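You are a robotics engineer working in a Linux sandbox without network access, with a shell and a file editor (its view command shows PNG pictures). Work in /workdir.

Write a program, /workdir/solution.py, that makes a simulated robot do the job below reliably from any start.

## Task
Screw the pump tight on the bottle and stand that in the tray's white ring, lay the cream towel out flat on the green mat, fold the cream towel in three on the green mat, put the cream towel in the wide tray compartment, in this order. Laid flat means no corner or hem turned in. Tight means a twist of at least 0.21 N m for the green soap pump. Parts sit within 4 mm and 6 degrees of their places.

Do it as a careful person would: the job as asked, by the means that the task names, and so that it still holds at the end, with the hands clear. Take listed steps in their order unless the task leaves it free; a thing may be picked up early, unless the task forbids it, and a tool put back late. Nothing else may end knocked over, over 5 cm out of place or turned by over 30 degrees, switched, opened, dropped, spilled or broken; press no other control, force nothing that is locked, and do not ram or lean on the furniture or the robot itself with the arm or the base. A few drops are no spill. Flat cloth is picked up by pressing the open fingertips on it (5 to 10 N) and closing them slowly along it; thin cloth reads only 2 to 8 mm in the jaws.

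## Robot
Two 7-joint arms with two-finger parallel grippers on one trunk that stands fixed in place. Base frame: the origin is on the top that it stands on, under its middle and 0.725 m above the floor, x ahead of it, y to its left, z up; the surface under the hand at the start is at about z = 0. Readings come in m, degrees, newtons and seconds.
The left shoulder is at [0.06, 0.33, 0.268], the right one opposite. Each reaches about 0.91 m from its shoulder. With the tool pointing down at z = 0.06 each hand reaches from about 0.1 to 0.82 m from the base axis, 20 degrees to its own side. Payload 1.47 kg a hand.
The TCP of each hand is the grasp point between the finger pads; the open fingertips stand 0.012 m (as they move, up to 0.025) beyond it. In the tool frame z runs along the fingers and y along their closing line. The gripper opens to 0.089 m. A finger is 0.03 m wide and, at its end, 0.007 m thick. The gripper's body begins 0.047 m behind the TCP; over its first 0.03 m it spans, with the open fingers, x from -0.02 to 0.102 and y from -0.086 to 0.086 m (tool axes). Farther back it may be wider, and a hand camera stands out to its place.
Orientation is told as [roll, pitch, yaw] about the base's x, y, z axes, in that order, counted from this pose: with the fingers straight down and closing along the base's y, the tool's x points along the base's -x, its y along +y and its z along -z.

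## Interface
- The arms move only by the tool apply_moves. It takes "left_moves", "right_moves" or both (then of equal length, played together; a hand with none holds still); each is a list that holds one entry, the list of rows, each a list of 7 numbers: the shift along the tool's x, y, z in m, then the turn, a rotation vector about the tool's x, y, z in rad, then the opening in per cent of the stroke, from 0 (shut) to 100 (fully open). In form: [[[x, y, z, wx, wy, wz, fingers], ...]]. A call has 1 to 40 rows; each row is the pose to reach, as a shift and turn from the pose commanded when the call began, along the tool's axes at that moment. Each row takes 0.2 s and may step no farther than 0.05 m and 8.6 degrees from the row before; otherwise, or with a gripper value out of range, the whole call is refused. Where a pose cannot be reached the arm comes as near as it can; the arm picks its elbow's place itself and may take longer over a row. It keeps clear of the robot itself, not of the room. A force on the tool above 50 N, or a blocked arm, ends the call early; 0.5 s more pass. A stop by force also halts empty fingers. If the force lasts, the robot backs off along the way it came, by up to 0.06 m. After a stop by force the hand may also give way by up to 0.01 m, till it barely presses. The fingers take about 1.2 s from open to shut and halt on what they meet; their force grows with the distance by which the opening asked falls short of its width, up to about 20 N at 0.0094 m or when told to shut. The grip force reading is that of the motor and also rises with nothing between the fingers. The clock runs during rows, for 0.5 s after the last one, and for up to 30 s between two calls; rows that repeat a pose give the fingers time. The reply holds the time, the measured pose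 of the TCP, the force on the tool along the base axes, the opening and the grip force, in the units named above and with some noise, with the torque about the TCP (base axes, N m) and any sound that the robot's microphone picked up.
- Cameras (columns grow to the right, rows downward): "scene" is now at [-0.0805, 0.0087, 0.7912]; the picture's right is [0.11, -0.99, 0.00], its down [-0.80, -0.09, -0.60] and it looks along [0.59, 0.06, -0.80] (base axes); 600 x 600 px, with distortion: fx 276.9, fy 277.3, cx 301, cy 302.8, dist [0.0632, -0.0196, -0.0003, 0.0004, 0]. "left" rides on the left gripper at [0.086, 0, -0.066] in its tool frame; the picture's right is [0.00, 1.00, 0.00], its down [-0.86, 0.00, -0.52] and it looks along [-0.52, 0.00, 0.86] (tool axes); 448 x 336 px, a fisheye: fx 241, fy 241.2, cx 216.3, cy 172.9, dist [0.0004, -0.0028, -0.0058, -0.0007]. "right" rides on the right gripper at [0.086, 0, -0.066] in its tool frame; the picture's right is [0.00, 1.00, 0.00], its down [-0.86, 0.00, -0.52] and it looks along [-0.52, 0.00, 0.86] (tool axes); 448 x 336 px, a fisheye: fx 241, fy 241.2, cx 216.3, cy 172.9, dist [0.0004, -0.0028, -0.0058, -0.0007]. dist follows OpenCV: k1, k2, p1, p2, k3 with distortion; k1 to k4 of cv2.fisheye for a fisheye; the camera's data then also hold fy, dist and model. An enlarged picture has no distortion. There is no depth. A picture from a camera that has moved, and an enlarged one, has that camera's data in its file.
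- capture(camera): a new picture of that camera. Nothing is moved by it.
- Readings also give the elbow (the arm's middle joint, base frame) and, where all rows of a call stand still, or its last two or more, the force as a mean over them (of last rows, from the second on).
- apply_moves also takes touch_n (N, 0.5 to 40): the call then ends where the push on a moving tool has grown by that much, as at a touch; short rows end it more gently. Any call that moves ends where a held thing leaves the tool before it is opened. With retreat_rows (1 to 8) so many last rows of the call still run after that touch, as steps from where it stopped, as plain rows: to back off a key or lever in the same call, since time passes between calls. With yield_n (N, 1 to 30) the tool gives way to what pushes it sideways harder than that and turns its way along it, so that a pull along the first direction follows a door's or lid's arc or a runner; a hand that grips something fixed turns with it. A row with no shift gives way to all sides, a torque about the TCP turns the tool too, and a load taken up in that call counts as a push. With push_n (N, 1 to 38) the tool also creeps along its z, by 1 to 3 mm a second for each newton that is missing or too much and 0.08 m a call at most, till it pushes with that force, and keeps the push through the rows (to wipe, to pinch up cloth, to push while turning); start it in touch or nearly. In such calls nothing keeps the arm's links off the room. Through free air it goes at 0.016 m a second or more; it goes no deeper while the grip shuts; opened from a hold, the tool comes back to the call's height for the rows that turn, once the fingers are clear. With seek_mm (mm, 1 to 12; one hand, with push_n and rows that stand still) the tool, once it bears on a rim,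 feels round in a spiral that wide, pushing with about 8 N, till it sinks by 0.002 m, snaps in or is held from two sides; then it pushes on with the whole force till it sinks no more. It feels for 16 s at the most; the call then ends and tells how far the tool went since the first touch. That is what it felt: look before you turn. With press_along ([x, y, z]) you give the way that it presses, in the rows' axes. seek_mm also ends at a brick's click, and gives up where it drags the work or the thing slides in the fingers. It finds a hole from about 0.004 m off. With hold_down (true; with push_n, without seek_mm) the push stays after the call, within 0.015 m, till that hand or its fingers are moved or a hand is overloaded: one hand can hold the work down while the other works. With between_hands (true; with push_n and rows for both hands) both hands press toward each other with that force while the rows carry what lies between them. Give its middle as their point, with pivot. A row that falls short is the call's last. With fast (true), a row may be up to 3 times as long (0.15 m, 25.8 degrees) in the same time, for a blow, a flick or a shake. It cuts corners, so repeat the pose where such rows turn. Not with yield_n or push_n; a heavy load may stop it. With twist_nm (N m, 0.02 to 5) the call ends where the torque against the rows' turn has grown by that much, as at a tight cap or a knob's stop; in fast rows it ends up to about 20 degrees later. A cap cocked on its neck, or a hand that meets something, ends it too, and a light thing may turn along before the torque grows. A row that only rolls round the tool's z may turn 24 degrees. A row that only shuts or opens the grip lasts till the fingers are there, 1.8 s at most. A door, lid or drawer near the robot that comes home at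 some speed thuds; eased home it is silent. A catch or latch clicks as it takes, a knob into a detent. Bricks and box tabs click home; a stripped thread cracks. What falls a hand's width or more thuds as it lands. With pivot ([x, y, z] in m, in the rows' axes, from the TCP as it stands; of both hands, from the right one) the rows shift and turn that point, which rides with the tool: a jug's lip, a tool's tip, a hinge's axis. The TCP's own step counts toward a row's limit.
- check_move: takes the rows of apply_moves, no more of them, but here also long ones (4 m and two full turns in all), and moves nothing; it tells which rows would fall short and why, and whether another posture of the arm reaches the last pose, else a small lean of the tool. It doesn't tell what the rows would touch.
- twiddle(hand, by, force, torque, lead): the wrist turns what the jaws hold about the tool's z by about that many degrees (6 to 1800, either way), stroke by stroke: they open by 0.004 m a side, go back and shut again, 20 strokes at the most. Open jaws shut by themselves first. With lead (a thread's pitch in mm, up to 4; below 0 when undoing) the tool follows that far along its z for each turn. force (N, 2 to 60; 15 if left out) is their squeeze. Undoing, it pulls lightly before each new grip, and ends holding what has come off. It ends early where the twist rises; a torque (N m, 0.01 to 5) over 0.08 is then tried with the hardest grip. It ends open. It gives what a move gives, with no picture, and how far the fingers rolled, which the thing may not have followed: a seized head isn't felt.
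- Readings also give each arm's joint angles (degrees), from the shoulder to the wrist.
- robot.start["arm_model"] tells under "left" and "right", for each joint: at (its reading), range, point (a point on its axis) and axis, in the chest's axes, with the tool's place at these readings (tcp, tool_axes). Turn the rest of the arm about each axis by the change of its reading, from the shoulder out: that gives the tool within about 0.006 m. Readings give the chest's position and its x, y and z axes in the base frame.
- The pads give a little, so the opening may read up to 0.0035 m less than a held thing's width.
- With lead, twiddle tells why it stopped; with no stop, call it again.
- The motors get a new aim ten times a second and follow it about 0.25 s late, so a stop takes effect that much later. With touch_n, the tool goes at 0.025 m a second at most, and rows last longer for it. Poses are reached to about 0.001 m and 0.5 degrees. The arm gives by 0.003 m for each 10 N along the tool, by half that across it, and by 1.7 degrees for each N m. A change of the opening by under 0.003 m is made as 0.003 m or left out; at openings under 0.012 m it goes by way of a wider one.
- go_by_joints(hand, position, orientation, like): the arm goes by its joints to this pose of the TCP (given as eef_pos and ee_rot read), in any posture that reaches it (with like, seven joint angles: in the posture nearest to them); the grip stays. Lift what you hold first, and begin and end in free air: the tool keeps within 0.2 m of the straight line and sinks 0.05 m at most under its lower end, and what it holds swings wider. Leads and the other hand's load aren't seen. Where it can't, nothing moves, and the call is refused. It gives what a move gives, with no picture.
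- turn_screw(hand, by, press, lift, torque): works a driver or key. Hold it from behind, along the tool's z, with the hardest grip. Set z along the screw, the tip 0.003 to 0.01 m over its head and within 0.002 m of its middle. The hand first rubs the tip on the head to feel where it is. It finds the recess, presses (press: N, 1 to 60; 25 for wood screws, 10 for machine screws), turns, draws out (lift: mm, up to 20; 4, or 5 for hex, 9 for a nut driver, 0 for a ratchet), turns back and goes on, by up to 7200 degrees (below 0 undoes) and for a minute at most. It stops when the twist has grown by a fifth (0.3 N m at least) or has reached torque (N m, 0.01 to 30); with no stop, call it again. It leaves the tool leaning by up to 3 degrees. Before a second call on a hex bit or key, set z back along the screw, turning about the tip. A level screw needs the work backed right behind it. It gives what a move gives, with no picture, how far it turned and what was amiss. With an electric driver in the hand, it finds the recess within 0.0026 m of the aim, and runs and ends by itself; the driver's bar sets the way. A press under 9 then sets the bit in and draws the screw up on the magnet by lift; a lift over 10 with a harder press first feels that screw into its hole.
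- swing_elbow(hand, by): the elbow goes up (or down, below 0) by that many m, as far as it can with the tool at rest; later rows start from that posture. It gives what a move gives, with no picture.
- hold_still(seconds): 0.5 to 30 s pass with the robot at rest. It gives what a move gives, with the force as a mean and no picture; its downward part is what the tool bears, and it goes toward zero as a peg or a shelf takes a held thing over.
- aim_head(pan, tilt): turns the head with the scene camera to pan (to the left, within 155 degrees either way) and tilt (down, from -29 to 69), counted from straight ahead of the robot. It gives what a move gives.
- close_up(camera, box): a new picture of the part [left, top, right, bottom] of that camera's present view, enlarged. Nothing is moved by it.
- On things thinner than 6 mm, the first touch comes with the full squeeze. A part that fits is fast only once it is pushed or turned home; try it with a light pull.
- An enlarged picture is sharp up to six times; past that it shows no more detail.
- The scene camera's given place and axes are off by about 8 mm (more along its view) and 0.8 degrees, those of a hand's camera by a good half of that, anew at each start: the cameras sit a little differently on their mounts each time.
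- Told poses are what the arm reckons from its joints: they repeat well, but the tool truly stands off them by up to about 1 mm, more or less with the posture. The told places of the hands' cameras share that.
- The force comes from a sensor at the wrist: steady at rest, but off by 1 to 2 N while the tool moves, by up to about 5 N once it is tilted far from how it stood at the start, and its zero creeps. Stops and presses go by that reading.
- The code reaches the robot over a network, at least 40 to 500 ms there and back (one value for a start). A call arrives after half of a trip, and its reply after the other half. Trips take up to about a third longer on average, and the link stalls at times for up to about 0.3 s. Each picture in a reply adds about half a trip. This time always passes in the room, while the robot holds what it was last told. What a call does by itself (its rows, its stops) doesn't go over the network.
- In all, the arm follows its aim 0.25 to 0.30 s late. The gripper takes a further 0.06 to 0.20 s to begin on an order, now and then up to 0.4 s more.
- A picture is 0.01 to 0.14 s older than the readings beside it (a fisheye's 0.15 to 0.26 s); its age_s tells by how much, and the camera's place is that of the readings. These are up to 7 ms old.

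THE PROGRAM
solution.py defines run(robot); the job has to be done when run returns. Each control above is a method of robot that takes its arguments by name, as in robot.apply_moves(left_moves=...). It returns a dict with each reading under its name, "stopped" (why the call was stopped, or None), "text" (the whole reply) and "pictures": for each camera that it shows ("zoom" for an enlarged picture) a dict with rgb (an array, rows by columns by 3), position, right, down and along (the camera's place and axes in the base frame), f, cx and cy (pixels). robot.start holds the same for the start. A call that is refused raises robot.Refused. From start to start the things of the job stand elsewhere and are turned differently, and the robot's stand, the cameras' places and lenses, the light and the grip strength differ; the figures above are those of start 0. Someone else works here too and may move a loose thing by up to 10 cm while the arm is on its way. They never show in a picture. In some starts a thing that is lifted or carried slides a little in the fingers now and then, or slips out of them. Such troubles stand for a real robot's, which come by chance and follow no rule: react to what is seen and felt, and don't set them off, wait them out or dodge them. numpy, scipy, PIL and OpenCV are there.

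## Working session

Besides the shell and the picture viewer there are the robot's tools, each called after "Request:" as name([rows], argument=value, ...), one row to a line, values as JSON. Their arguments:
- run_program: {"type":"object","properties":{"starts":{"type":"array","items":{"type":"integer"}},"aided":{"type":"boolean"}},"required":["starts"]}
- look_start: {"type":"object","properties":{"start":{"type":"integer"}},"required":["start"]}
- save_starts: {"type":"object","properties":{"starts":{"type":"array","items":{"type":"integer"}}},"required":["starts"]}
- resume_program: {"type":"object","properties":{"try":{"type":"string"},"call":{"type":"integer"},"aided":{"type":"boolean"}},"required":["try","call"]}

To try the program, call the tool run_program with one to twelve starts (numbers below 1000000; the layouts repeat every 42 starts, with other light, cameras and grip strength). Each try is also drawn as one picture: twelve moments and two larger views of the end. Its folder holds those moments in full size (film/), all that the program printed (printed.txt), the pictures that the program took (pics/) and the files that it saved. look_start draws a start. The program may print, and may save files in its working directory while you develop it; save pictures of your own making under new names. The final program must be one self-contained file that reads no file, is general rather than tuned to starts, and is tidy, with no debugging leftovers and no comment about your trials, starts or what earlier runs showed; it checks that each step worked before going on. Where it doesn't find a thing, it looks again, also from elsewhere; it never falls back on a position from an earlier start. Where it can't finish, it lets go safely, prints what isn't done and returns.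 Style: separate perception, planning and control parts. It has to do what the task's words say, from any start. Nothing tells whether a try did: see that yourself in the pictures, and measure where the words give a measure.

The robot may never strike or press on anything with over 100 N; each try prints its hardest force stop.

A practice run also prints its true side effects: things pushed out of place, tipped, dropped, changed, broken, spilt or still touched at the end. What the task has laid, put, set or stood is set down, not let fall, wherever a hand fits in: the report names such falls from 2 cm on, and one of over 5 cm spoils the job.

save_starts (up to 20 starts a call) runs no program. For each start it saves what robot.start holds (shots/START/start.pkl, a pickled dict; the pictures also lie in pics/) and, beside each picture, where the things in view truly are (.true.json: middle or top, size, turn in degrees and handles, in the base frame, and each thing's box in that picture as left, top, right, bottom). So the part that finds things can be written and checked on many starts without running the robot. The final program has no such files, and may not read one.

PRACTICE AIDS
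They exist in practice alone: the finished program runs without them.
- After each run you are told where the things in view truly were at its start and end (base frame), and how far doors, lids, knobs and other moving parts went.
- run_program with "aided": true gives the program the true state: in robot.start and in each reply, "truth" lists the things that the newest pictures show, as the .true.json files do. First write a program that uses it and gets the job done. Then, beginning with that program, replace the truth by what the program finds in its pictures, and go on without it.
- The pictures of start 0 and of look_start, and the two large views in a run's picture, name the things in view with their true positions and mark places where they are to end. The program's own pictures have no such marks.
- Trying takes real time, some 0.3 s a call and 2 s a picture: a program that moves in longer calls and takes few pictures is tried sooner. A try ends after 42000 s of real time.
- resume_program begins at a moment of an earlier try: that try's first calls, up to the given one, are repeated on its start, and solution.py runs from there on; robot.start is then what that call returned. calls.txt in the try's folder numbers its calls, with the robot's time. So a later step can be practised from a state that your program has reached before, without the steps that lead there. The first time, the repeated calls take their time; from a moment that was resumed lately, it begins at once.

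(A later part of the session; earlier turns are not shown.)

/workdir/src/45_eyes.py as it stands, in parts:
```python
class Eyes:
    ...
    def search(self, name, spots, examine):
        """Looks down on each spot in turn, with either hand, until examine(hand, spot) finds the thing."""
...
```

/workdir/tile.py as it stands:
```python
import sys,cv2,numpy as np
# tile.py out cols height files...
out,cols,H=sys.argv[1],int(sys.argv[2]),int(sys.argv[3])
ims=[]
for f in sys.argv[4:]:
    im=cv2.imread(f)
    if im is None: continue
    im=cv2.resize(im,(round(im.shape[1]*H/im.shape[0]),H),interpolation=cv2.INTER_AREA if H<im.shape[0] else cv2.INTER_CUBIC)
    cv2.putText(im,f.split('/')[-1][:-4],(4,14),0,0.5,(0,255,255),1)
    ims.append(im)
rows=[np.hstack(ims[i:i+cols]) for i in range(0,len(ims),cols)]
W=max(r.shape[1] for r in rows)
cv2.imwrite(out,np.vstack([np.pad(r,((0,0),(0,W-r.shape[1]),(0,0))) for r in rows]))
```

View /workdir/v/a.png

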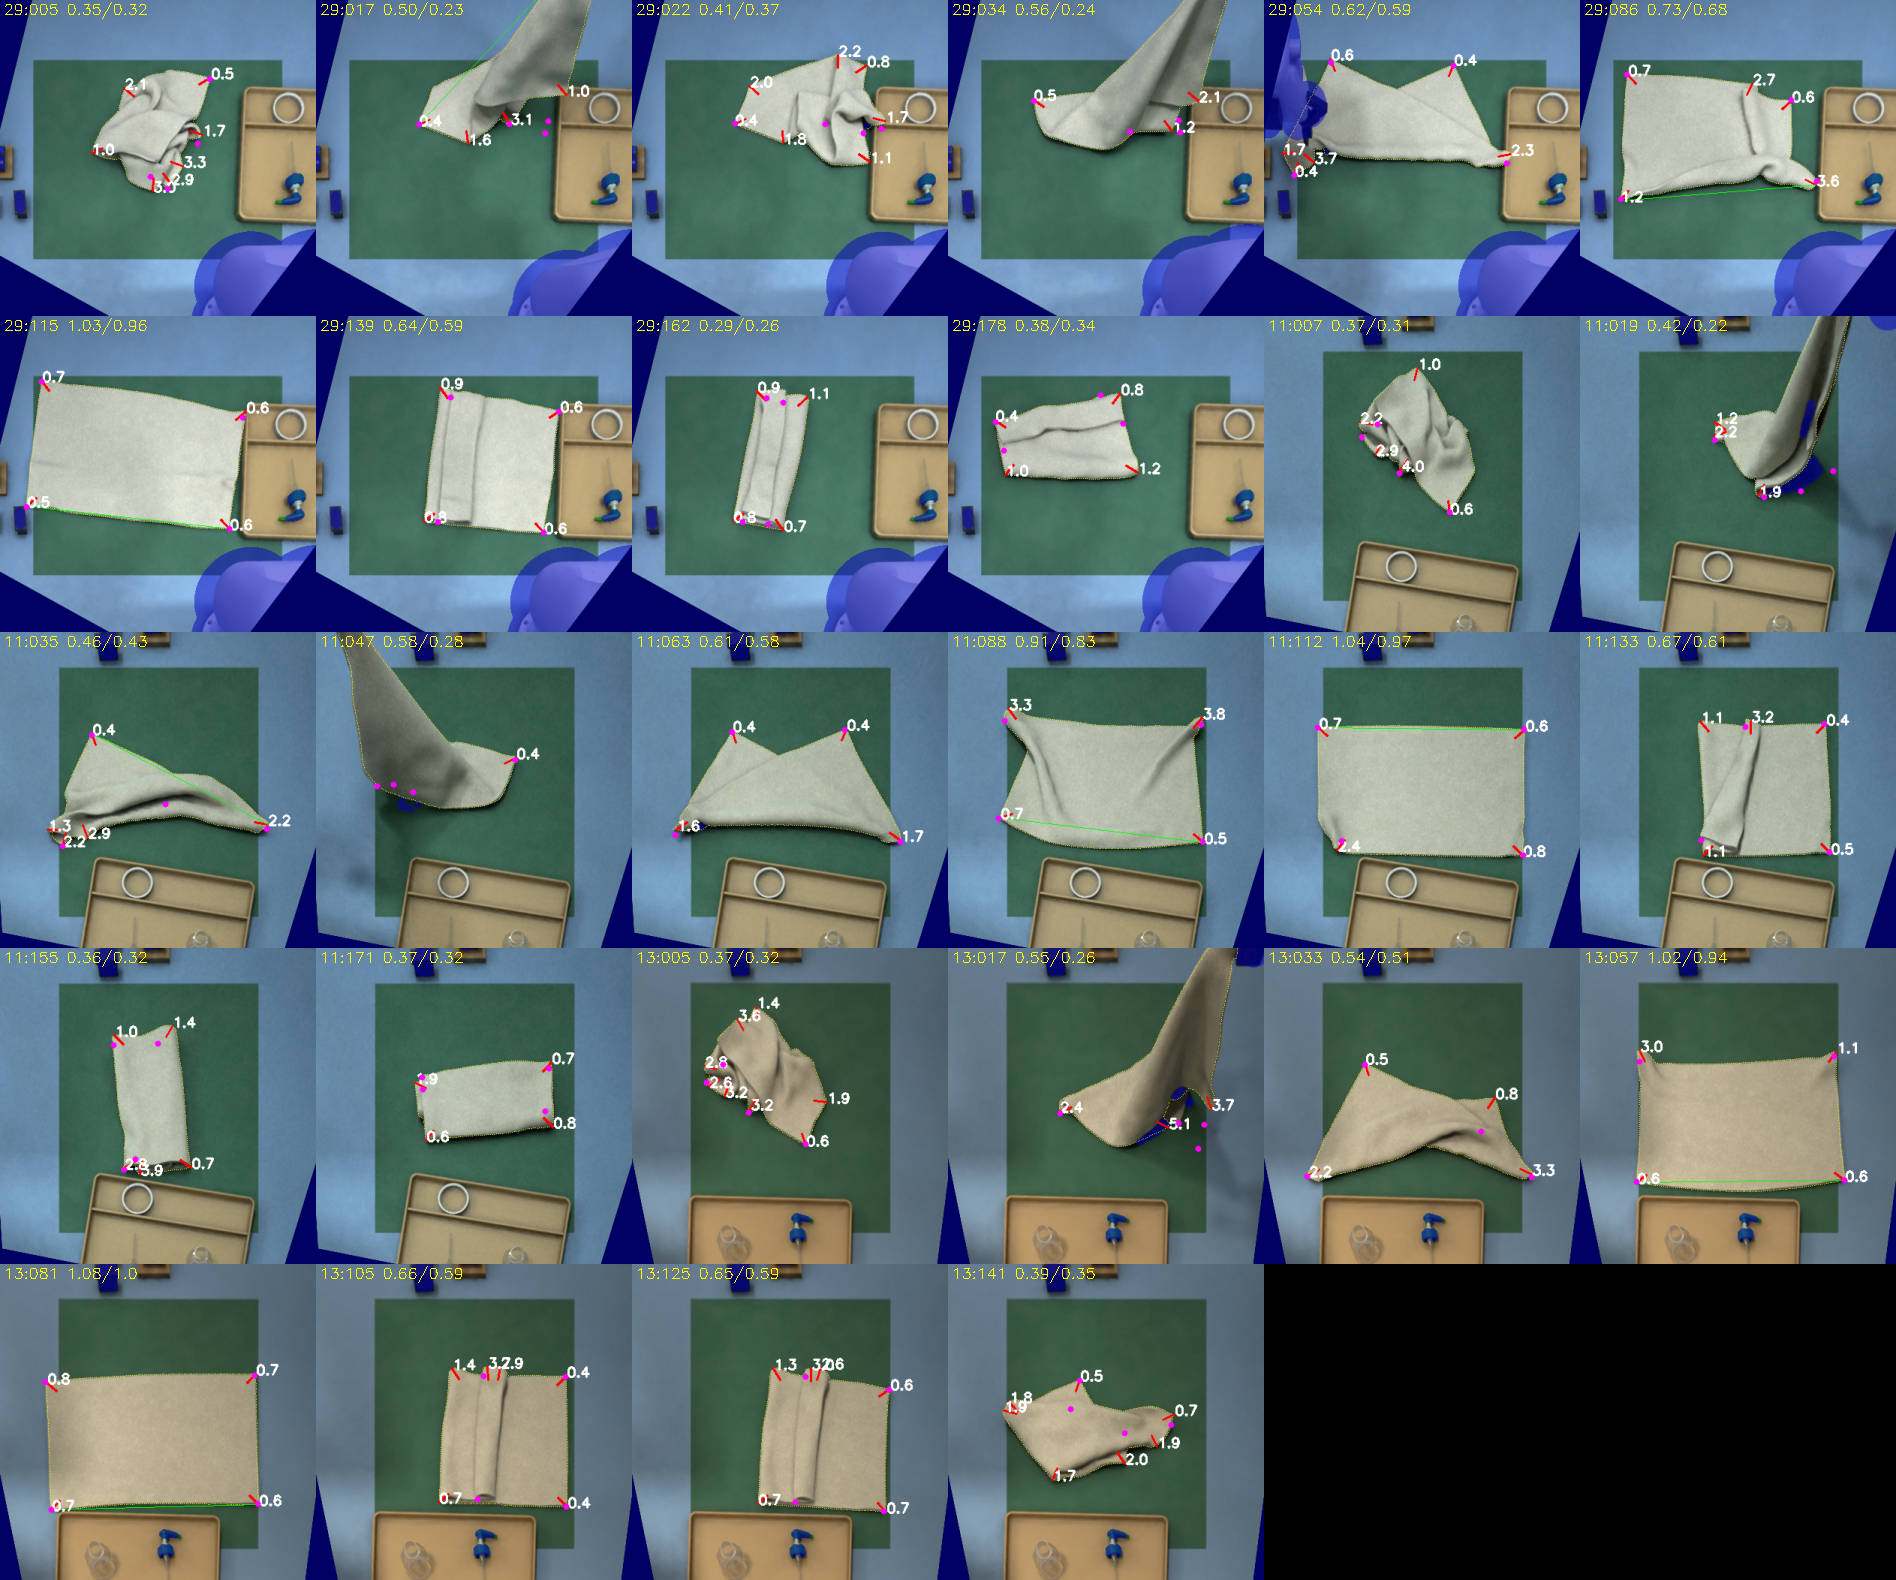

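View /workdir/v/b.png

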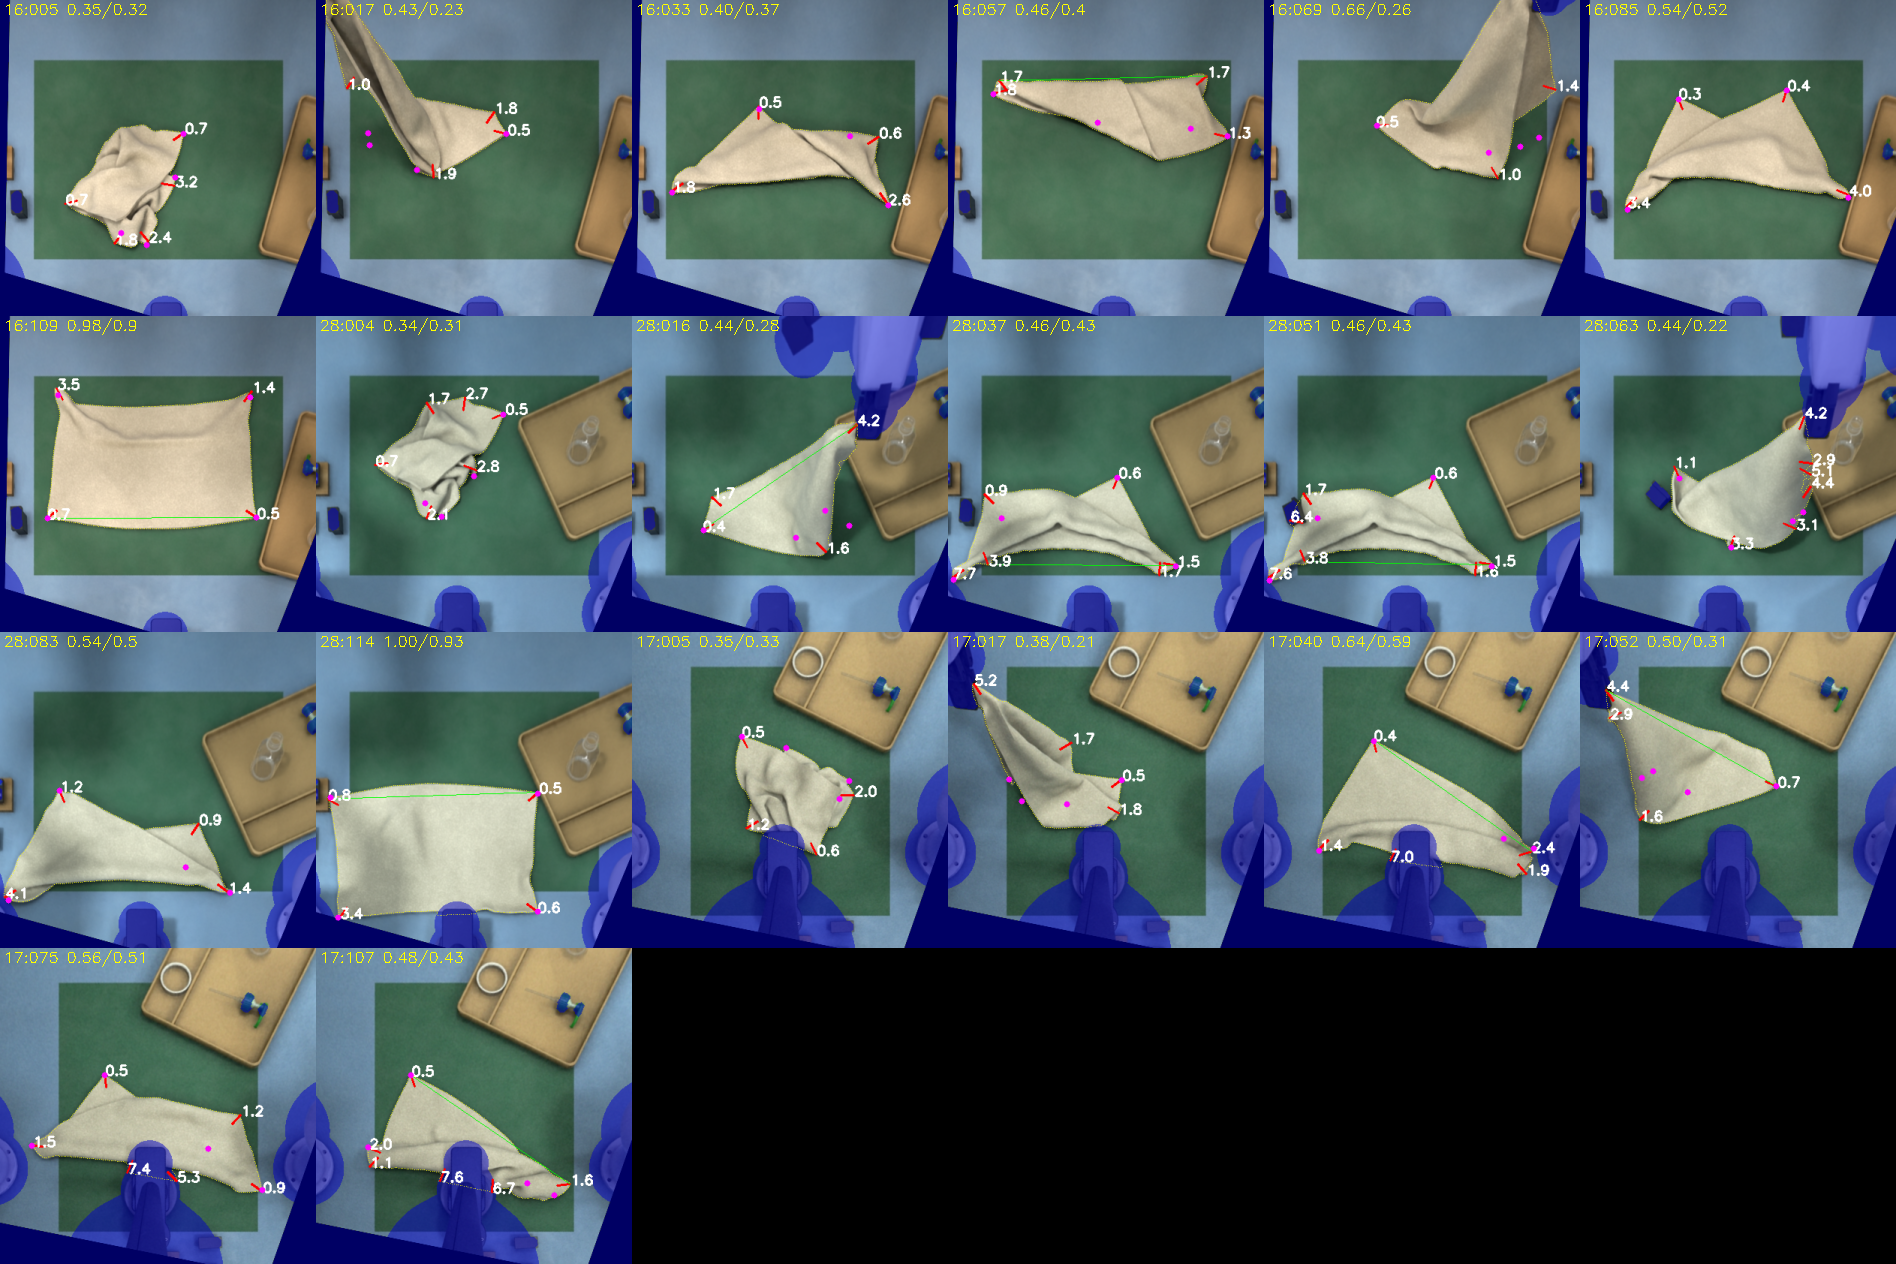

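```bash
cd /workdir; awk '/^#58 /,/^#125 /' runs/020_start13/log.txt | grep -v "^LEAVE look\|close_up\|go_by" | sed -E "s/'press_along': \[[^]]*\]//; s/ T=\[[^]]*\]//; s/ t=([0-9.]*)\/[0-9]*/ \1/" | cut -c1-150 | head -95; ls runs/020_start13/*.png
```

```text
PINCH left [0.3793 0.2016 0.    ] -52.1723240930444 142.87875724626005 0
#61 apply  149.4 l p=[0.3791,0.2014,0.0545] r=[0.0,-0.1,90.7] F=[0.1,-0.4,0.0] g=0.0497/0.1
#62 apply {'touch_n': 3} 151.9 l p=[0.3802,0.2013,0.0269] r=[-0.2,-0.1,90.6] F=[-0.4,-0.1,1.3] g=0.0497/0.1
      >> ["stopped in row 9 (left hand): the force on the tool changed by as much as was asked; the commanded pose now lies on the row's line, as far 
#63 apply {'push_n': 8,} 155.5 l p=[0.3833,0.2005,0.0277] r=[-0.9,0.1,91.1] F=[0.9,0.3,9.2] g=0.0048/27.8
#64 apply  156.3 l p=[0.3794,0.2014,0.0315] r=[-0.3,-0.1,91.0] F=[0.4,0.1,-0.3] g=0.0048/28.1
#65 apply  157.3 l p=[0.3795,0.2015,0.0515] r=[-0.3,-0.1,91.0] F=[0.5,-0.1,-0.7] g=0.0048/28.2
#66 capture {'camera': 'left'}
PINCH right [ 0.3838 -0.1822  0.    ] 54.39578097718503 216.3106521760306 0
#67 apply  158.7 r p=[0.3829,-0.1823,0.0551] r=[-0.1,-0.1,-89.6] F=[0.4,-0.1,0.5] g=0.0504/0.2
#68 apply {'touch_n': 3} 161.2 r p=[0.385,-0.1813,0.0266] r=[0.2,-0.1,-89.1] F=[0.1,0.0,2.7] g=0.0504/0.1
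      >> ["stopped in row 9 (right hand): the force on the tool changed by as much as was asked; the commanded pose now lies on the row's line, as far
#69 apply {'push_n': 8,} 169.3 r p=[0.3864,-0.1812,0.028] r=[0.4,0.2,-89.0] F=[1.4,0.6,6.8] g=0.004/9.9
#70 apply  170.1 r p=[0.3838,-0.1819,0.0323] r=[0.1,0.1,-89.1] F=[0.8,-0.4,0.0] g=0.004/9.6
#71 apply  171.1 r p=[0.3849,-0.182,0.0523] r=[0.1,0.1,-89.1] F=[0.4,-0.1,0.6] g=0.004/9.3
#72 capture {'camera': 'right'}
#73 apply  174.1 l p=[0.4801,0.1654,0.3294] r=[0.2,0.0,94.7] F=[0.2,-0.5,-0.9] g=0.0048/28.4
#73 apply  174.1 r p=[0.4801,-0.1354,0.3298] r=[0.0,-0.1,-95.7] F=[0.5,-0.8,0.1] g=0.0036/7.8
ENTER stretch (0.41)
#74 apply {'touch_n': 3} 178.0 l p=[0.4794,0.217,0.3294] r=[0.1,0.2,95.0] F=[0.1,-2.7,-0.9] g=0.0048/28.1
#74 apply {'touch_n': 3} 178.0 r p=[0.4798,-0.1879,0.3301] r=[0.2,0.1,-95.7] F=[0.3,2.0,-0.2] g=0.0036/7.6
      >> ["stopped in row 14 (right hand): the force on the tool changed by as much as was asked; the commanded pose now lies on the row's line, as fa
LEAVE stretch 0.4049
   towel [[0.477, 0.233, 0.307], [0.488, 0.238, 0.078], [0.474, -0.175, 0.065], [0.479, -0.194, 0.317]] 0.07 0.319
#75 apply  181.2 l p=[0.6342,0.2168,0.2801] r=[0.0,-0.2,94.9] F=[0.4,-2.1,-0.5] g=0.0048/27.9
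#75 apply  181.2 r p=[0.6329,-0.1861,0.2792] r=[-0.2,0.1,-95.6] F=[0.4,1.8,0.3] g=0.0036/8.0
#76 apply  186.2 l p=[0.3743,0.2174,0.0345] r=[-0.2,-0.1,94.7] F=[0.2,-2.5,-0.7] g=0.0048/28.3
#76 apply  186.2 r p=[0.3745,-0.1873,0.0348] r=[0.2,-0.3,-95.6] F=[0.6,2.2,0.9] g=0.0036/8.6
#77 apply  188.1 l p=[0.3745,0.2177,0.0341] r=[-0.2,-0.1,94.7] F=[0.2,-0.4,-0.1] g=0.0449/0.0
#77 apply  188.1 r p=[0.3745,-0.1878,0.0343] r=[0.1,-0.3,-95.6] F=[0.4,0.2,0.9] g=0.0445/0.2
#78 apply  189.5 l p=[0.3747,0.2175,0.1141] r=[-0.2,-0.1,94.7] F=[0.4,-0.5,-0.4] g=0.0449/0.0
#78 apply  189.5 r p=[0.3739,-0.188,0.1147] r=[0.1,-0.3,-95.6] F=[0.4,-0.2,0.2] g=0.0445/0.1
LEAVE lay_by_hem True
   towel [[0.346, 0.229, 0.003], [0.601, 0.241, 0.003], [0.614, -0.177, 0.003], [0.357, -0.184, 0.007]] 1.0 0.009
ENTER look ()
   towel [[0.346, 0.229, 0.003], [0.601, 0.241, 0.003], [0.614, -0.177, 0.003], [0.357, -0.184, 0.007]] 1.0 0.009
ENTER look ()
   towel [[0.346, 0.229, 0.003], [0.601, 0.241, 0.003], [0.614, -0.177, 0.003], [0.357, -0.184, 0.007]] 1.0 0.009
ENTER look ()
   towel [[0.346, 0.229, 0.003], [0.601, 0.241, 0.003], [0.614, -0.177, 0.003], [0.357, -0.184, 0.007]] 1.0 0.009
ENTER fold (Box([0.4832 0.0251],91.6,[0.4158 0.2588]),1,0.13,.)
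PINCH left [0.5836 0.2232 0.    ] -133.38479748284684 225.0 0
#88 apply  208.1 l p=[0.5829,0.2228,0.0545] r=[0.1,-0.2,91.7] F=[0.4,-0.4,-0.3] g=0.0497/0.1
#89 apply {'touch_n': 3} 210.6 l p=[0.584,0.2234,0.0273] r=[0.1,-0.2,91.6] F=[0.5,-0.2,1.2] g=0.0501/0.2
      >> ["stopped in row 9 (left hand): the force on the tool changed by as much as was asked; the commanded pose now lies on the row's line, as far 
#90 apply {'push_n': 8,} 218.4 l p=[0.5855,0.2234,0.0282] r=[0.3,0.1,91.3] F=[-0.1,0.1,7.8] g=0.006/13.3
#91 apply  219.8 l p=[0.5834,0.2233,0.0308] r=[0.5,0.1,91.3] F=[0.1,-0.3,0.5] g=0.0044/27.8
#92 apply  220.8 l p=[0.5831,0.2234,0.0508] r=[0.4,0.1,91.3] F=[0.2,-0.3,-0.4] g=0.0044/27.8
#93 capture {'camera': 'left'}
PINCH right [0.3594 0.2146 0.    ] -43.38479748284684 -90.0 0
#94 apply  222.2 r p=[0.3595,0.2144,0.0554] r=[0.1,0.1,-133.2] F=[0.5,-0.7,0.8] g=0.0497/0.0
#95 apply {'touch_n': 3} 224.8 r p=[0.3595,0.2148,0.0268] r=[0.2,0.1,-133.3] F=[0.1,-0.4,2.4] g=0.0497/0.6
      >> ["stopped in row 10 (right hand): the force on the tool changed by as much as was asked; the commanded pose now lies on the row's line, as fa
#96 apply {'push_n': 8,} 232.7 r p=[0.363,0.2147,0.0279] r=[0.4,0.2,-133.6] F=[2.9,-2.2,8.1] g=0.0044/7.0
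#97 apply  233.5 r p=[0.3599,0.2139,0.0302] r=[0.3,-0.2,-133.4] F=[3.1,-0.5,0.8] g=0.0044/6.6
#98 apply  234.5 r p=[0.3592,0.2144,0.0501] r=[0.2,-0.2,-133.4] F=[1.9,-0.4,0.1] g=0.0044/6.5
#99 capture {'camera': 'right'}
#100 apply  240.3 l p=[0.5898,-0.0116,0.0388] r=[0.0,0.1,91.5] F=[-1.7,0.4,0.7] g=0.0044/27.7
#100 apply  240.3 r p=[0.3668,-0.0347,0.036] r=[-40.4,33.0,-146.0] F=[1.9,0.1,0.5] g=0.004/5.7
#101 apply  242.2 l p=[0.5902,-0.011,0.038] r=[0.0,0.1,91.5] F=[0.2,-0.4,0.5] g=0.0312/0.0
#101 apply  242.2 r p=[0.3662,-0.0345,0.0363] r=[-40.5,32.9,-145.9] F=[-0.2,1.0,2.4] g=0.0308/0.1
#102 apply  244.3 l p=[0.5902,-0.011,0.1183] r=[0.0,0.1,91.5] F=[0.6,-0.3,-0.6] g=0.0312/0.0
#102 apply  244.3 r p=[0.3669,-0.0725,0.0974] r=[-39.8,32.6,-145.7] F=[0.4,0.2,0.1] g=0.0308/0.1
LEAVE fold True
   towel [[0.366, 0.009, 0.015], [0.613, -0.004, 0.019], [0.611, -0.167, 0.003], [0.352, -0.168, 0.007]] 0.59 0.026
ENTER look ()
   towel [[0.366, 0.009, 0.015], [0.613, -0.004, 0.019], [0.611, -0.167, 0.003], [0.352, -0.168, 0.007]] 0.59 0.026
ENTER fold (Box([ 0.4853 -0.0471],87.5,[0.2494 0.2623]),-1,0.1247,.)
PINCH left [ 0.3652 -0.1576  0.    ] 42.51885350260129 45.0 0
#109 apply  258.8 l p=[0.3661,-0.1574,0.055] r=[0.1,0.1,87.6] F=[0.7,-0.3,-0.4] g=0.0504/0.1
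#110 apply {'touch_n': 3} 261.3 l p=[0.3658,-0.1578,0.0266] r=[-0.5,0.0,87.5] F=[0.1,-0.6,1.3] g=0.0504/0.5
      >> ["stopped in row 9 (left hand): the force on the tool changed by as much as was asked; the commanded pose now lies on the row's line, as far 
#111 apply {'push_n': 8,} 265.8 l p=[0.3672,-0.1605,0.0292] r=[-0.8,0.5,87.4] F=[1.2,-2.5,7.3] g=0.0036/28.4
#112 apply  266.6 l p=[0.3652,-0.1571,0.0314] r=[-0.4,0.0,87.5] F=[1.0,-0.9,1.3] g=0.0032/28.2
#113 apply  267.7 l p=[0.3648,-0.1572,0.0511] r=[-0.3,0.0,87.4] F=[0.2,-0.2,-0.3] g=0.0032/27.7
#114 capture {'camera': 'left'}
PINCH right [ 0.598  -0.1547  0.    ] 132.5188535026013 135.0 0
#115 apply  269.2 r p=[0.5981,-0.1549,0.0552] r=[0.0,0.0,-92.4] F=[0.3,-0.2,0.5] g=0.0501/0.1
#116 apply {'touch_n': 3} 271.7 r p=[0.5982,-0.1544,0.0275] r=[-0.1,0.0,-92.4] F=[-0.1,-0.5,1.6] g=0.0501/0.7
      >> ["stopped in row 9 (right hand): the force on the tool changed by as much as was asked; the commanded pose now lies on the row's line, as far
#117 apply {'push_n': 8,} 278.9 r p=[0.5985,-0.1542,0.0276] r=[0.2,0.1,-92.5] F=[-1.5,-0.4,8.0] g=0.0/1.0
#118 apply  279.9 r p=[0.5977,-0.1544,0.031] r=[0.1,0.0,-92.6] F=[0.6,-0.6,0.2] g=0.0/0.1
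RAISE fold Mishap('the fingers closed on nothing')
MISHAP the fingers closed on nothing
ENTER free_hands ()
#119 apply  280.9 l p=[0.3649,-0.1579,0.0665] r=[-0.4,0.1,87.4] F=[0.2,-0.1,-0.9] g=0.0032/28.2
      >> ['stopped in row 1 (right hand): the held thing left the tool; the commanded pose is now the measured one']
#120 apply  283.3 l p=[0.3649,-0.158,0.0664] r=[-0.4,0.1,87.4] F=[0.1,-0.3,-0.8] g=0.0439/0.0
#120 apply  283.3 r p=[0.598,-0.1547,0.0312] r=[0.1,0.0,-92.6] F=[0.6,-0.6,0.4] g=0.0449/0.0
#121 apply  285.5 l p=[0.3645,-0.1578,0.1461] r=[-0.3,0.0,87.4] F=[0.0,-0.3,-0.5] g=0.0439/0.0
#121 apply  285.5 r p=[0.5978,-0.1545,0.1102] r=[0.1,0.0,-92.6] F=[0.4,-0.3,0.5] g=0.0449/0.1
LEAVE free_hands None
   towel [[0.361, 0.005, 0.015], [0.611, -0.016, 0.018], [0.585, -0.182, 0.003], [0.342, -0.171, 0.009]] 0.59 0.025
ENTER look ()
runs/020_start13/film.png
runs/020_start13/p003.png
runs/020_start13/p005.png
runs/020_start13/p008.png
runs/020_start13/p014.png
runs/020_start13/p017.png
runs/020_start13/p024.png
runs/020_start13/p033.png
runs/020_start13/p036.png
runs/020_start13/p042.png
runs/020_start13/p048.png
runs/020_start13/p057.png
runs/020_start13/p060.png
runs/020_start13/p066.png
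runs/020_start13/p072.png
runs/020_start13/p081.png
runs/020_start13/p082.png
runs/020_start13/p083.png
runs/020_start13/p087.png
runs/020_start13/p093.png
runs/020_start13/p099.png
runs/020_start13/p105.png
runs/020_start13/p108.png
runs/020_start13/p114.png
runs/020_start13/p125.png
runs/020_start13/p128.png
runs/020_start13/p134.png
runs/020_start13/p141.png
```

```bash
cd /workdir; for s in 0 2 12 29 16 28 3 17 11 13; do echo "== $s"; python3 - runs/020_start$s/log.txt <<'E'
import sys,re
L=open(sys.argv[1]).read().split('\n')
for i,l in enumerate(L):
    if l.startswith('PINCH'):
        w=l.replace('[',' ').replace(']',' ').split(); blk=[x for x in L[i+1:i+9] if x.startswith('#')]
        ts=[float(re.search(r' t=([\d.]+)',x)[1]) for x in blk if ' t=' in x]
        gs=[x.split('g=')[-1] for x in blk if ' g=' in x]
        z=re.search(r'p=\[([^]]*)\]',blk[1])[1].split(',')[2]
        cap=[x.split()[0] for x in blk if 'capture' in x]
        print(' ',w[1][0],f'tw={float(w[6]):.0f} ln={w[7]} open={gs[0][:6]} z={z} dt={ts[2]-ts[1]:.1f}',gs[2:5],cap,'LEFT' if any('left the' in x for x in L[i+1:i+9]) else '')
E
done; cd runs; python3 ../tile.py ../v/a.png 4 300 020_start13/p{066,072,093,099,114,134}.png
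```

```text
== 0
  r tw=180 ln=0 open=0.0707 z=0.0217 dt=3.7 ['0.0081/16.7', '0.0081/16.6', '0.0081/16.5'] ['#17'] 
  l tw=180 ln=0 open=0.0707 z=0.0183 dt=16.6 ['0.0/15.8', '0.0/16.7'] [] LEFT
  l tw=180 ln=0 open=0.0707 z=0.022 dt=4.5 ['0.0092/18.8', '0.0092/18.3', '0.0092/17.8'] ['#40'] 
  r tw=180 ln=-25 open=0.071/ z=0.0229 dt=3.4 ['0.0056/14.5', '0.0056/14.4', '0.0056/14.1'] ['#51'] 
  r tw=180 ln=0 open=0.071/ z=0.0213 dt=3.7 ['0.0052/19.8', '0.0052/20.1', '0.0052/19.9'] ['#72'] 
  l tw=180 ln=0 open=0.0707 z=0.0221 dt=4.5 ['0.0081/19.0', '0.0081/19.0', '0.0081/18.7'] ['#82'] 
  l tw=180 ln=25 open=0.0718 z=0.0285 dt=4.0 ['0.0107/18.2', '0.0107/18.3', '0.0104/17.7'] ['#101'] 
  r tw=0 ln=0 open=0.0707 z=0.022 dt=3.5 ['0.0052/13.0', '0.0052/12.9', '0.0052/12.8'] ['#107'] 
== 2
  r tw=180 ln=0 open=0.0709 z=0.019 dt=8.1 ['0.0072/12.5', '0.0072/12.5', '0.0072/12.2'] ['#16'] 
  l tw=180 ln=0 open=0.0709 z=0.0219 dt=13.1 ['0.0061/7.4', '0.0061/6.5', '0.0061/6.4'] ['#26'] 
  l tw=0 ln=0 open=0.0705 z=0.0225 dt=8.1 ['0.0076/6.9', '0.0076/6.3', '0.0076/6.3'] ['#48'] 
  r tw=180 ln=0 open=0.0712 z=0.0183 dt=3.9 ['0.0076/16.2', '0.0072/16.9', '0.0072/16.0'] ['#54'] 
  l tw=0 ln=0 open=0.0445 z=0.0287 dt=3.2 ['0.008/23.7', '0.008/23.2', '0.008/23.0'] ['#78'] 
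  r tw=0 ln=0 open=0.0452 z=0.0256 dt=3.3 ['0.0051/17.2', '0.0051/16.8', '0.0051/16.9'] ['#84'] 
  l tw=90 ln=0 open=0.0699 z=0.0235 dt=4.1 ['0.0108/21.9', '0.0104/22.5', '0.0104/21.5'] ['#141'] 
== 12
  r tw=180 ln=0 open=0.0708 z=0.0185 dt=3.4 ['0.0067/17.2', '0.0067/17.0', '0.0067/16.7'] ['#17'] 
  l tw=180 ln=0 open=0.0708 z=0.0188 dt=3.6 ['0.0115/23.1', '0.0112/23.1', '0.0112/23.2'] ['#27'] 
  l tw=0 ln=0 open=0.0711 z=0.0256 dt=4.3 ['0.0073/20.5', '0.0073/20.7', '0.0073/20.0'] ['#45'] 
  r tw=200 ln=0 open=0.0708 z=0.0247 dt=4.1 ['0.0025/24.8', '0.0025/25.2', '0.0025/25.1'] ['#51'] 
  l tw=0 ln=0 open=0.0708 z=0.0334 dt=3.7 ['0.0048/16.7', '0.0036/24.2', '0.0036/25.0'] ['#67'] 
  r tw=180 ln=0 open=0.0708 z=0.0216 dt=8.0 ['0.0064/7.5', '0.0059/6.6', '0.0059/6.7'] ['#77'] 
  l tw=180 ln=0 open=0.0711 z=0.0506 dt=5.9 ['0.0/20.4', '0.0/20.4'] [] 
  l tw=180 ln=0 open=0.0725 z=0.0344 dt=19.1 ['0.0305/16.5', '0.0305/16.4', '0.0305/16.4'] ['#109'] 
  r tw=0 ln=0 open=0.0708 z=0.0218 dt=3.7 ['0.0059/17.7', '0.0059/18.1', '0.0059/17.7'] ['#115'] 
== 29
  r tw=0 ln=0 open=0.0707 z=0.0209 dt=9.1 ['0.0053/18.1', '0.0053/18.7', '0.0053/18.0'] ['#14'] 
  r tw=180 ln=0 open=0.0711 z=0.0214 dt=8.0 ['0.0068/5.9', '0.0065/5.6', '0.0065/5.6'] ['#31'] 
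  l tw=180 ln=-25 open=0.0707 z=0.0232 dt=4.8 ['0.0042/28.5', '0.0042/27.9', '0.0042/28.2'] ['#42'] 
  l tw=0 ln=0 open=0.0711 z=0.0217 dt=4.4 ['0.0046/28.2', '0.0046/27.4', '0.0046/27.6'] ['#63'] 
  r tw=180 ln=0 open=0.0711 z=0.0235 dt=3.4 ['0.0084/28.2', '0.008/27.6', '0.008/27.4'] ['#69'] 
  l tw=46 ln=0 open=0.0395 z=0.0286 dt=3.5 ['0.0049/27.8', '0.0046/27.0', '0.0046/28.0'] ['#95'] 
  r tw=122 ln=0 open=0.0399 z=0.0307 dt=2.7 ['0.0072/24.5', '0.0049/17.7', '0.0049/17.8'] ['#101'] 
  l tw=135 ln=0 open=0.0399 z=0.0287 dt=3.3 ['0.0046/28.1', '0.0046/27.7', '0.0046/27.8'] ['#125'] 
  r tw=45 ln=0 open=0.0399 z=0.0283 dt=7.7 ['0.0065/12.4', '0.0061/12.3', '0.0061/11.6'] ['#131'] 
  l tw=45 ln=0 open=0.0403 z=0.0286 dt=3.5 ['0.0046/27.9', '0.0046/27.3', '0.0046/28.2'] ['#149'] 
  r tw=135 ln=-25 open=0.0391 z=0.0306 dt=3.3 ['0.0049/27.6', '0.0046/27.9', '0.0046/27.4'] ['#155'] 
  r tw=270 ln=0 open=0.0703 z=0.0371 dt=3.6 ['0.0118/27.6', '0.0103/24.6', '0.0091/21.3'] ['#171'] 
== 16
  l tw=0 ln=0 open=0.0708 z=0.0186 dt=3.6 ['0.0069/18.3', '0.0069/17.4', '0.0069/17.3'] ['#14'] 
  r tw=180 ln=0 open=0.0708 z=0.0209 dt=12.9 ['0.006/9.1', '0.006/9.2', '0.006/9.2'] ['#24'] 
  l tw=180 ln=0 open=0.0704 z=0.0187 dt=1.8 ['0.054/1.4', '0.0048/22.4', '0.0048/25.4'] ['#42'] LEFT
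  r tw=0 ln=0 open=0.0708 z=0.0224 dt=3.9 ['0.0092/24.6', '0.0088/24.9', '0.0088/24.5'] ['#48'] 
  r tw=180 ln=0 open=0.0713 z=0.0185 dt=3.9 ['0.0064/17.3', '0.0064/16.8', '0.0064/17.3'] ['#66'] 
  l tw=180 ln=0 open=0.0708 z=0.0216 dt=4.1 ['0.0043/24.6', '0.0043/25.1', '0.0043/24.6'] ['#76'] 
  l tw=180 ln=0 open=0.0713 z=0.0185 dt=2.0 ['0.0532/0.3', '0.006/11.7', '0.0052/25.1'] ['#94'] LEFT
  r tw=0 ln=0 open=0.0713 z=0.0219 dt=3.8 ['0.0048/24.6', '0.0048/25.2', '0.0048/25.3'] ['#100'] 
== 28
  r tw=180 ln=0 open=0.0708 z=0.0189 dt=3.4 ['0.0089/24.2', '0.0089/23.2', '0.0089/23.9'] ['#13'] 
  l tw=180 ln=0 open=0.0708 z=0.0218 dt=8.3 ['0.0065/6.9', '0.0065/5.6', '0.0065/7.0'] ['#23'] 
  l tw=180 ln=0 open=0.0708 z=0.0504 dt=2.6 ['0.0/18.4', '0.0/18.2'] [] 
  r tw=0 ln=0 open=0.0713 z=0.022 dt=7.6 ['0.006/6.6', '0.006/6.9', '0.006/6.7'] ['#60'] 
  l tw=0 ln=0 open=0.0708 z=0.0404 dt=8.1 ['0.0065/13.9', '0.006/13.5', '0.006/14.0'] ['#70'] 
  l tw=0 ln=0 open=0.0708 z=0.0216 dt=12.4 ['0.0048/14.5', '0.0041/23.7', '0.0041/23.9'] ['#93'] 
  r tw=180 ln=25 open=0.0713 z=0.0244 dt=4.2 ['0.0048/23.9', '0.0048/24.1', '0.0048/23.9'] ['#99'] 
== 3
  r tw=0 ln=0 open=0.0709 z=0.0193 dt=3.6 ['0.006/21.5', '0.006/21.5', '0.006/21.9'] ['#16'] 
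  l tw=180 ln=0 open=0.0709 z=0.0222 dt=5.3 ['0.0056/19.5', '0.0056/20.0', '0.0056/20.2'] ['#27'] 
  l tw=0 ln=0 open=0.0716 z=0.023 dt=3.7 ['0.0052/27.0', '0.0052/26.9', '0.0052/27.0'] ['#52'] 
  r tw=180 ln=25 open=0.0712 z=0.0252 dt=1.5 ['0.0532/0.0', '0.0123/1.4', '0.0052/16.7'] ['#58'] LEFT
  l tw=270 ln=0 open=0.0501 z=0.0318 dt=7.6 ['0.0/2.4', '0.0/0.2'] [] 
  l tw=90 ln=25 open=0.0501 z=0.0292 dt=3.2 ['0.0032/27.0', '0.0032/27.2', '0.0032/26.9'] ['#93'] 
  r tw=270 ln=-25 open=0.0504 z=0.0303 dt=3.0 ['0.0/19.9', '0.0/19.5'] [] 
  l tw=90 ln=25 open=0.0501 z=0.03 dt=3.2 ['0.0048/16.9', '0.0044/16.6', '0.0044/16.1'] ['#114'] 
  r tw=90 ln=25 open=0.0501 z=0.0306 dt=7.6 ['0.0023/3.0', '0.0/11.0'] [] LEFT
  l tw=45 ln=0 open=0.0497 z=0.029 dt=3.4 ['0.0072/19.5', '0.0072/19.1', '0.0072/19.0'] ['#160'] 
  r tw=115 ln=25 open=0.0501 z=0.0306 dt=4.0 ['0.0044/27.2', '0.004/26.7', '0.004/26.6'] ['#166'] 
  r tw=180 ln=0 open=0.08/0 z=0.0317 dt=4.8 ['0.0104/22.9', '0.01/22.9', '0.0096/21.6'] ['#184'] 
== 17
  l tw=0 ln=0 open=0.0708 z=0.0207 dt=4.1 ['0.0048/28.2', '0.0043/27.8', '0.0043/27.5'] ['#14'] 
  r tw=180 ln=0 open=0.0708 z=0.0232 dt=4.0 ['0.0124/27.7', '0.012/27.7', '0.012/27.4'] ['#25'] 
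  l tw=0 ln=0 open=0.0708 z=0.0217 dt=5.0 ['0.0048/27.8', '0.0048/28.0', '0.0048/27.4'] ['#49'] 
  r tw=180 ln=0 open=0.0708 z=0.0216 dt=8.6 ['0.0065/6.0', '0.0065/5.8', '0.0065/5.6'] ['#60'] 
  l tw=180 ln=25 open=0.0708 z=0.0239 dt=8.4 ['0.006/14.5', '0.006/14.1', '0.006/13.9'] ['#86'] 
  r tw=180 ln=25 open=0.0716 z=0.0287 dt=3.8 ['0.0089/28.0', '0.0084/27.1', '0.0084/27.5'] ['#92'] 
== 11
  r tw=180 ln=0 open=0.0707 z=0.0192 dt=8.5 ['0.0056/4.7', '0.0056/5.0', '0.0056/5.2'] ['#16'] 
  l tw=180 ln=0 open=0.0707 z=0.0209 dt=3.7 ['0.0072/22.6', '0.0072/23.3', '0.0072/23.1'] ['#26'] 
  l tw=0 ln=0 open=0.0707 z=0.0217 dt=8.0 ['0.0059/8.4', '0.0043/28.0', '0.0043/28.1'] ['#44'] 
  r tw=180 ln=0 open=0.0704 z=0.0212 dt=3.7 ['0.0052/27.7', '0.0052/28.0', '0.0052/27.9'] ['#54'] 
  l tw=180 ln=0 open=0.0716 z=0.0182 dt=8.1 ['0.0072/6.7', '0.0072/6.0', '0.0072/6.4'] ['#72'] 
  r tw=0 ln=0 open=0.0713 z=0.0214 dt=8.3 ['0.0068/6.6', '0.0065/5.7', '0.0065/6.0'] ['#78'] 
  l tw=247 ln=0 open=0.04/0 z=0.0287 dt=3.6 ['0.004/27.8', '0.004/28.2', '0.004/27.7'] ['#97'] 
  r tw=122 ln=0 open=0.0403 z=0.0281 dt=4.0 ['0.0049/27.6', '0.0049/28.2', '0.0049/27.6'] ['#103'] 
  l tw=-45 ln=0 open=0.04/0 z=0.0284 dt=3.5 ['0.0049/27.7', '0.0043/27.9', '0.0043/27.9'] ['#121'] 
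  r tw=225 ln=0 open=0.0396 z=0.0297 dt=3.4 ['0.0043/27.9', '0.0043/27.7', '0.0043/28.2'] ['#127'] 
  l tw=45 ln=0 open=0.0396 z=0.0283 dt=7.8 ['0.0079/3.8', '0.0043/26.9', '0.0043/26.2'] ['#143'] 
  r tw=135 ln=0 open=0.0403 z=0.0283 dt=2.9 ['0.0052/17.3', '0.0049/27.9', '0.0049/28.4'] ['#149'] 
  l tw=90 ln=0 open=0.0704 z=0.0299 dt=3.8 ['0.0068/19.4', '0.0043/28.0', '0.004/27.9'] ['#164'] 
== 13
  r tw=180 ln=0 open=0.0709 z=0.0184 dt=3.6 ['0.0056/20.6', '0.0056/20.9', '0.0056/20.0'] ['#14'] 
  l tw=180 ln=0 open=0.0709 z=0.0186 dt=1.8 ['0.0491/0.6', '0.01/5.3', '0.0056/20.4'] ['#24'] LEFT
  l tw=0 ln=0 open=0.0709 z=0.022 dt=8.0 ['0.006/7.3', '0.006/7.0', '0.0048/27.6'] ['#42'] 
  r tw=180 ln=0 open=0.0709 z=0.019 dt=2.0 ['0.0532/0.1', '0.0044/28.0', '0.0044/27.7'] ['#48'] LEFT
  l tw=143 ln=0 open=0.0497 z=0.0269 dt=3.6 ['0.0048/27.8', '0.0048/28.1', '0.0048/28.2'] ['#66'] 
  r tw=216 ln=0 open=0.0504 z=0.0266 dt=8.1 ['0.004/9.9', '0.004/9.6', '0.004/9.3'] ['#72'] 
  l tw=225 ln=0 open=0.0497 z=0.0273 dt=7.8 ['0.006/13.3', '0.0044/27.8', '0.0044/27.8'] ['#93'] 
  r tw=-90 ln=0 open=0.0497 z=0.0268 dt=7.9 ['0.0044/7.0', '0.0044/6.6', '0.0044/6.5'] ['#99'] 
  l tw=45 ln=0 open=0.0504 z=0.0266 dt=4.5 ['0.0036/28.4', '0.0032/28.2', '0.0032/27.7'] ['#114'] 
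  r tw=135 ln=0 open=0.0501 z=0.0275 dt=7.2 ['0.0/1.0', '0.0/0.1'] [] 
  r tw=180 ln=0 open=0.08/0 z=0.0268 dt=3.4 ['0.0068/16.8', '0.0048/27.7', '0.0048/28.5'] ['#134'] 
```

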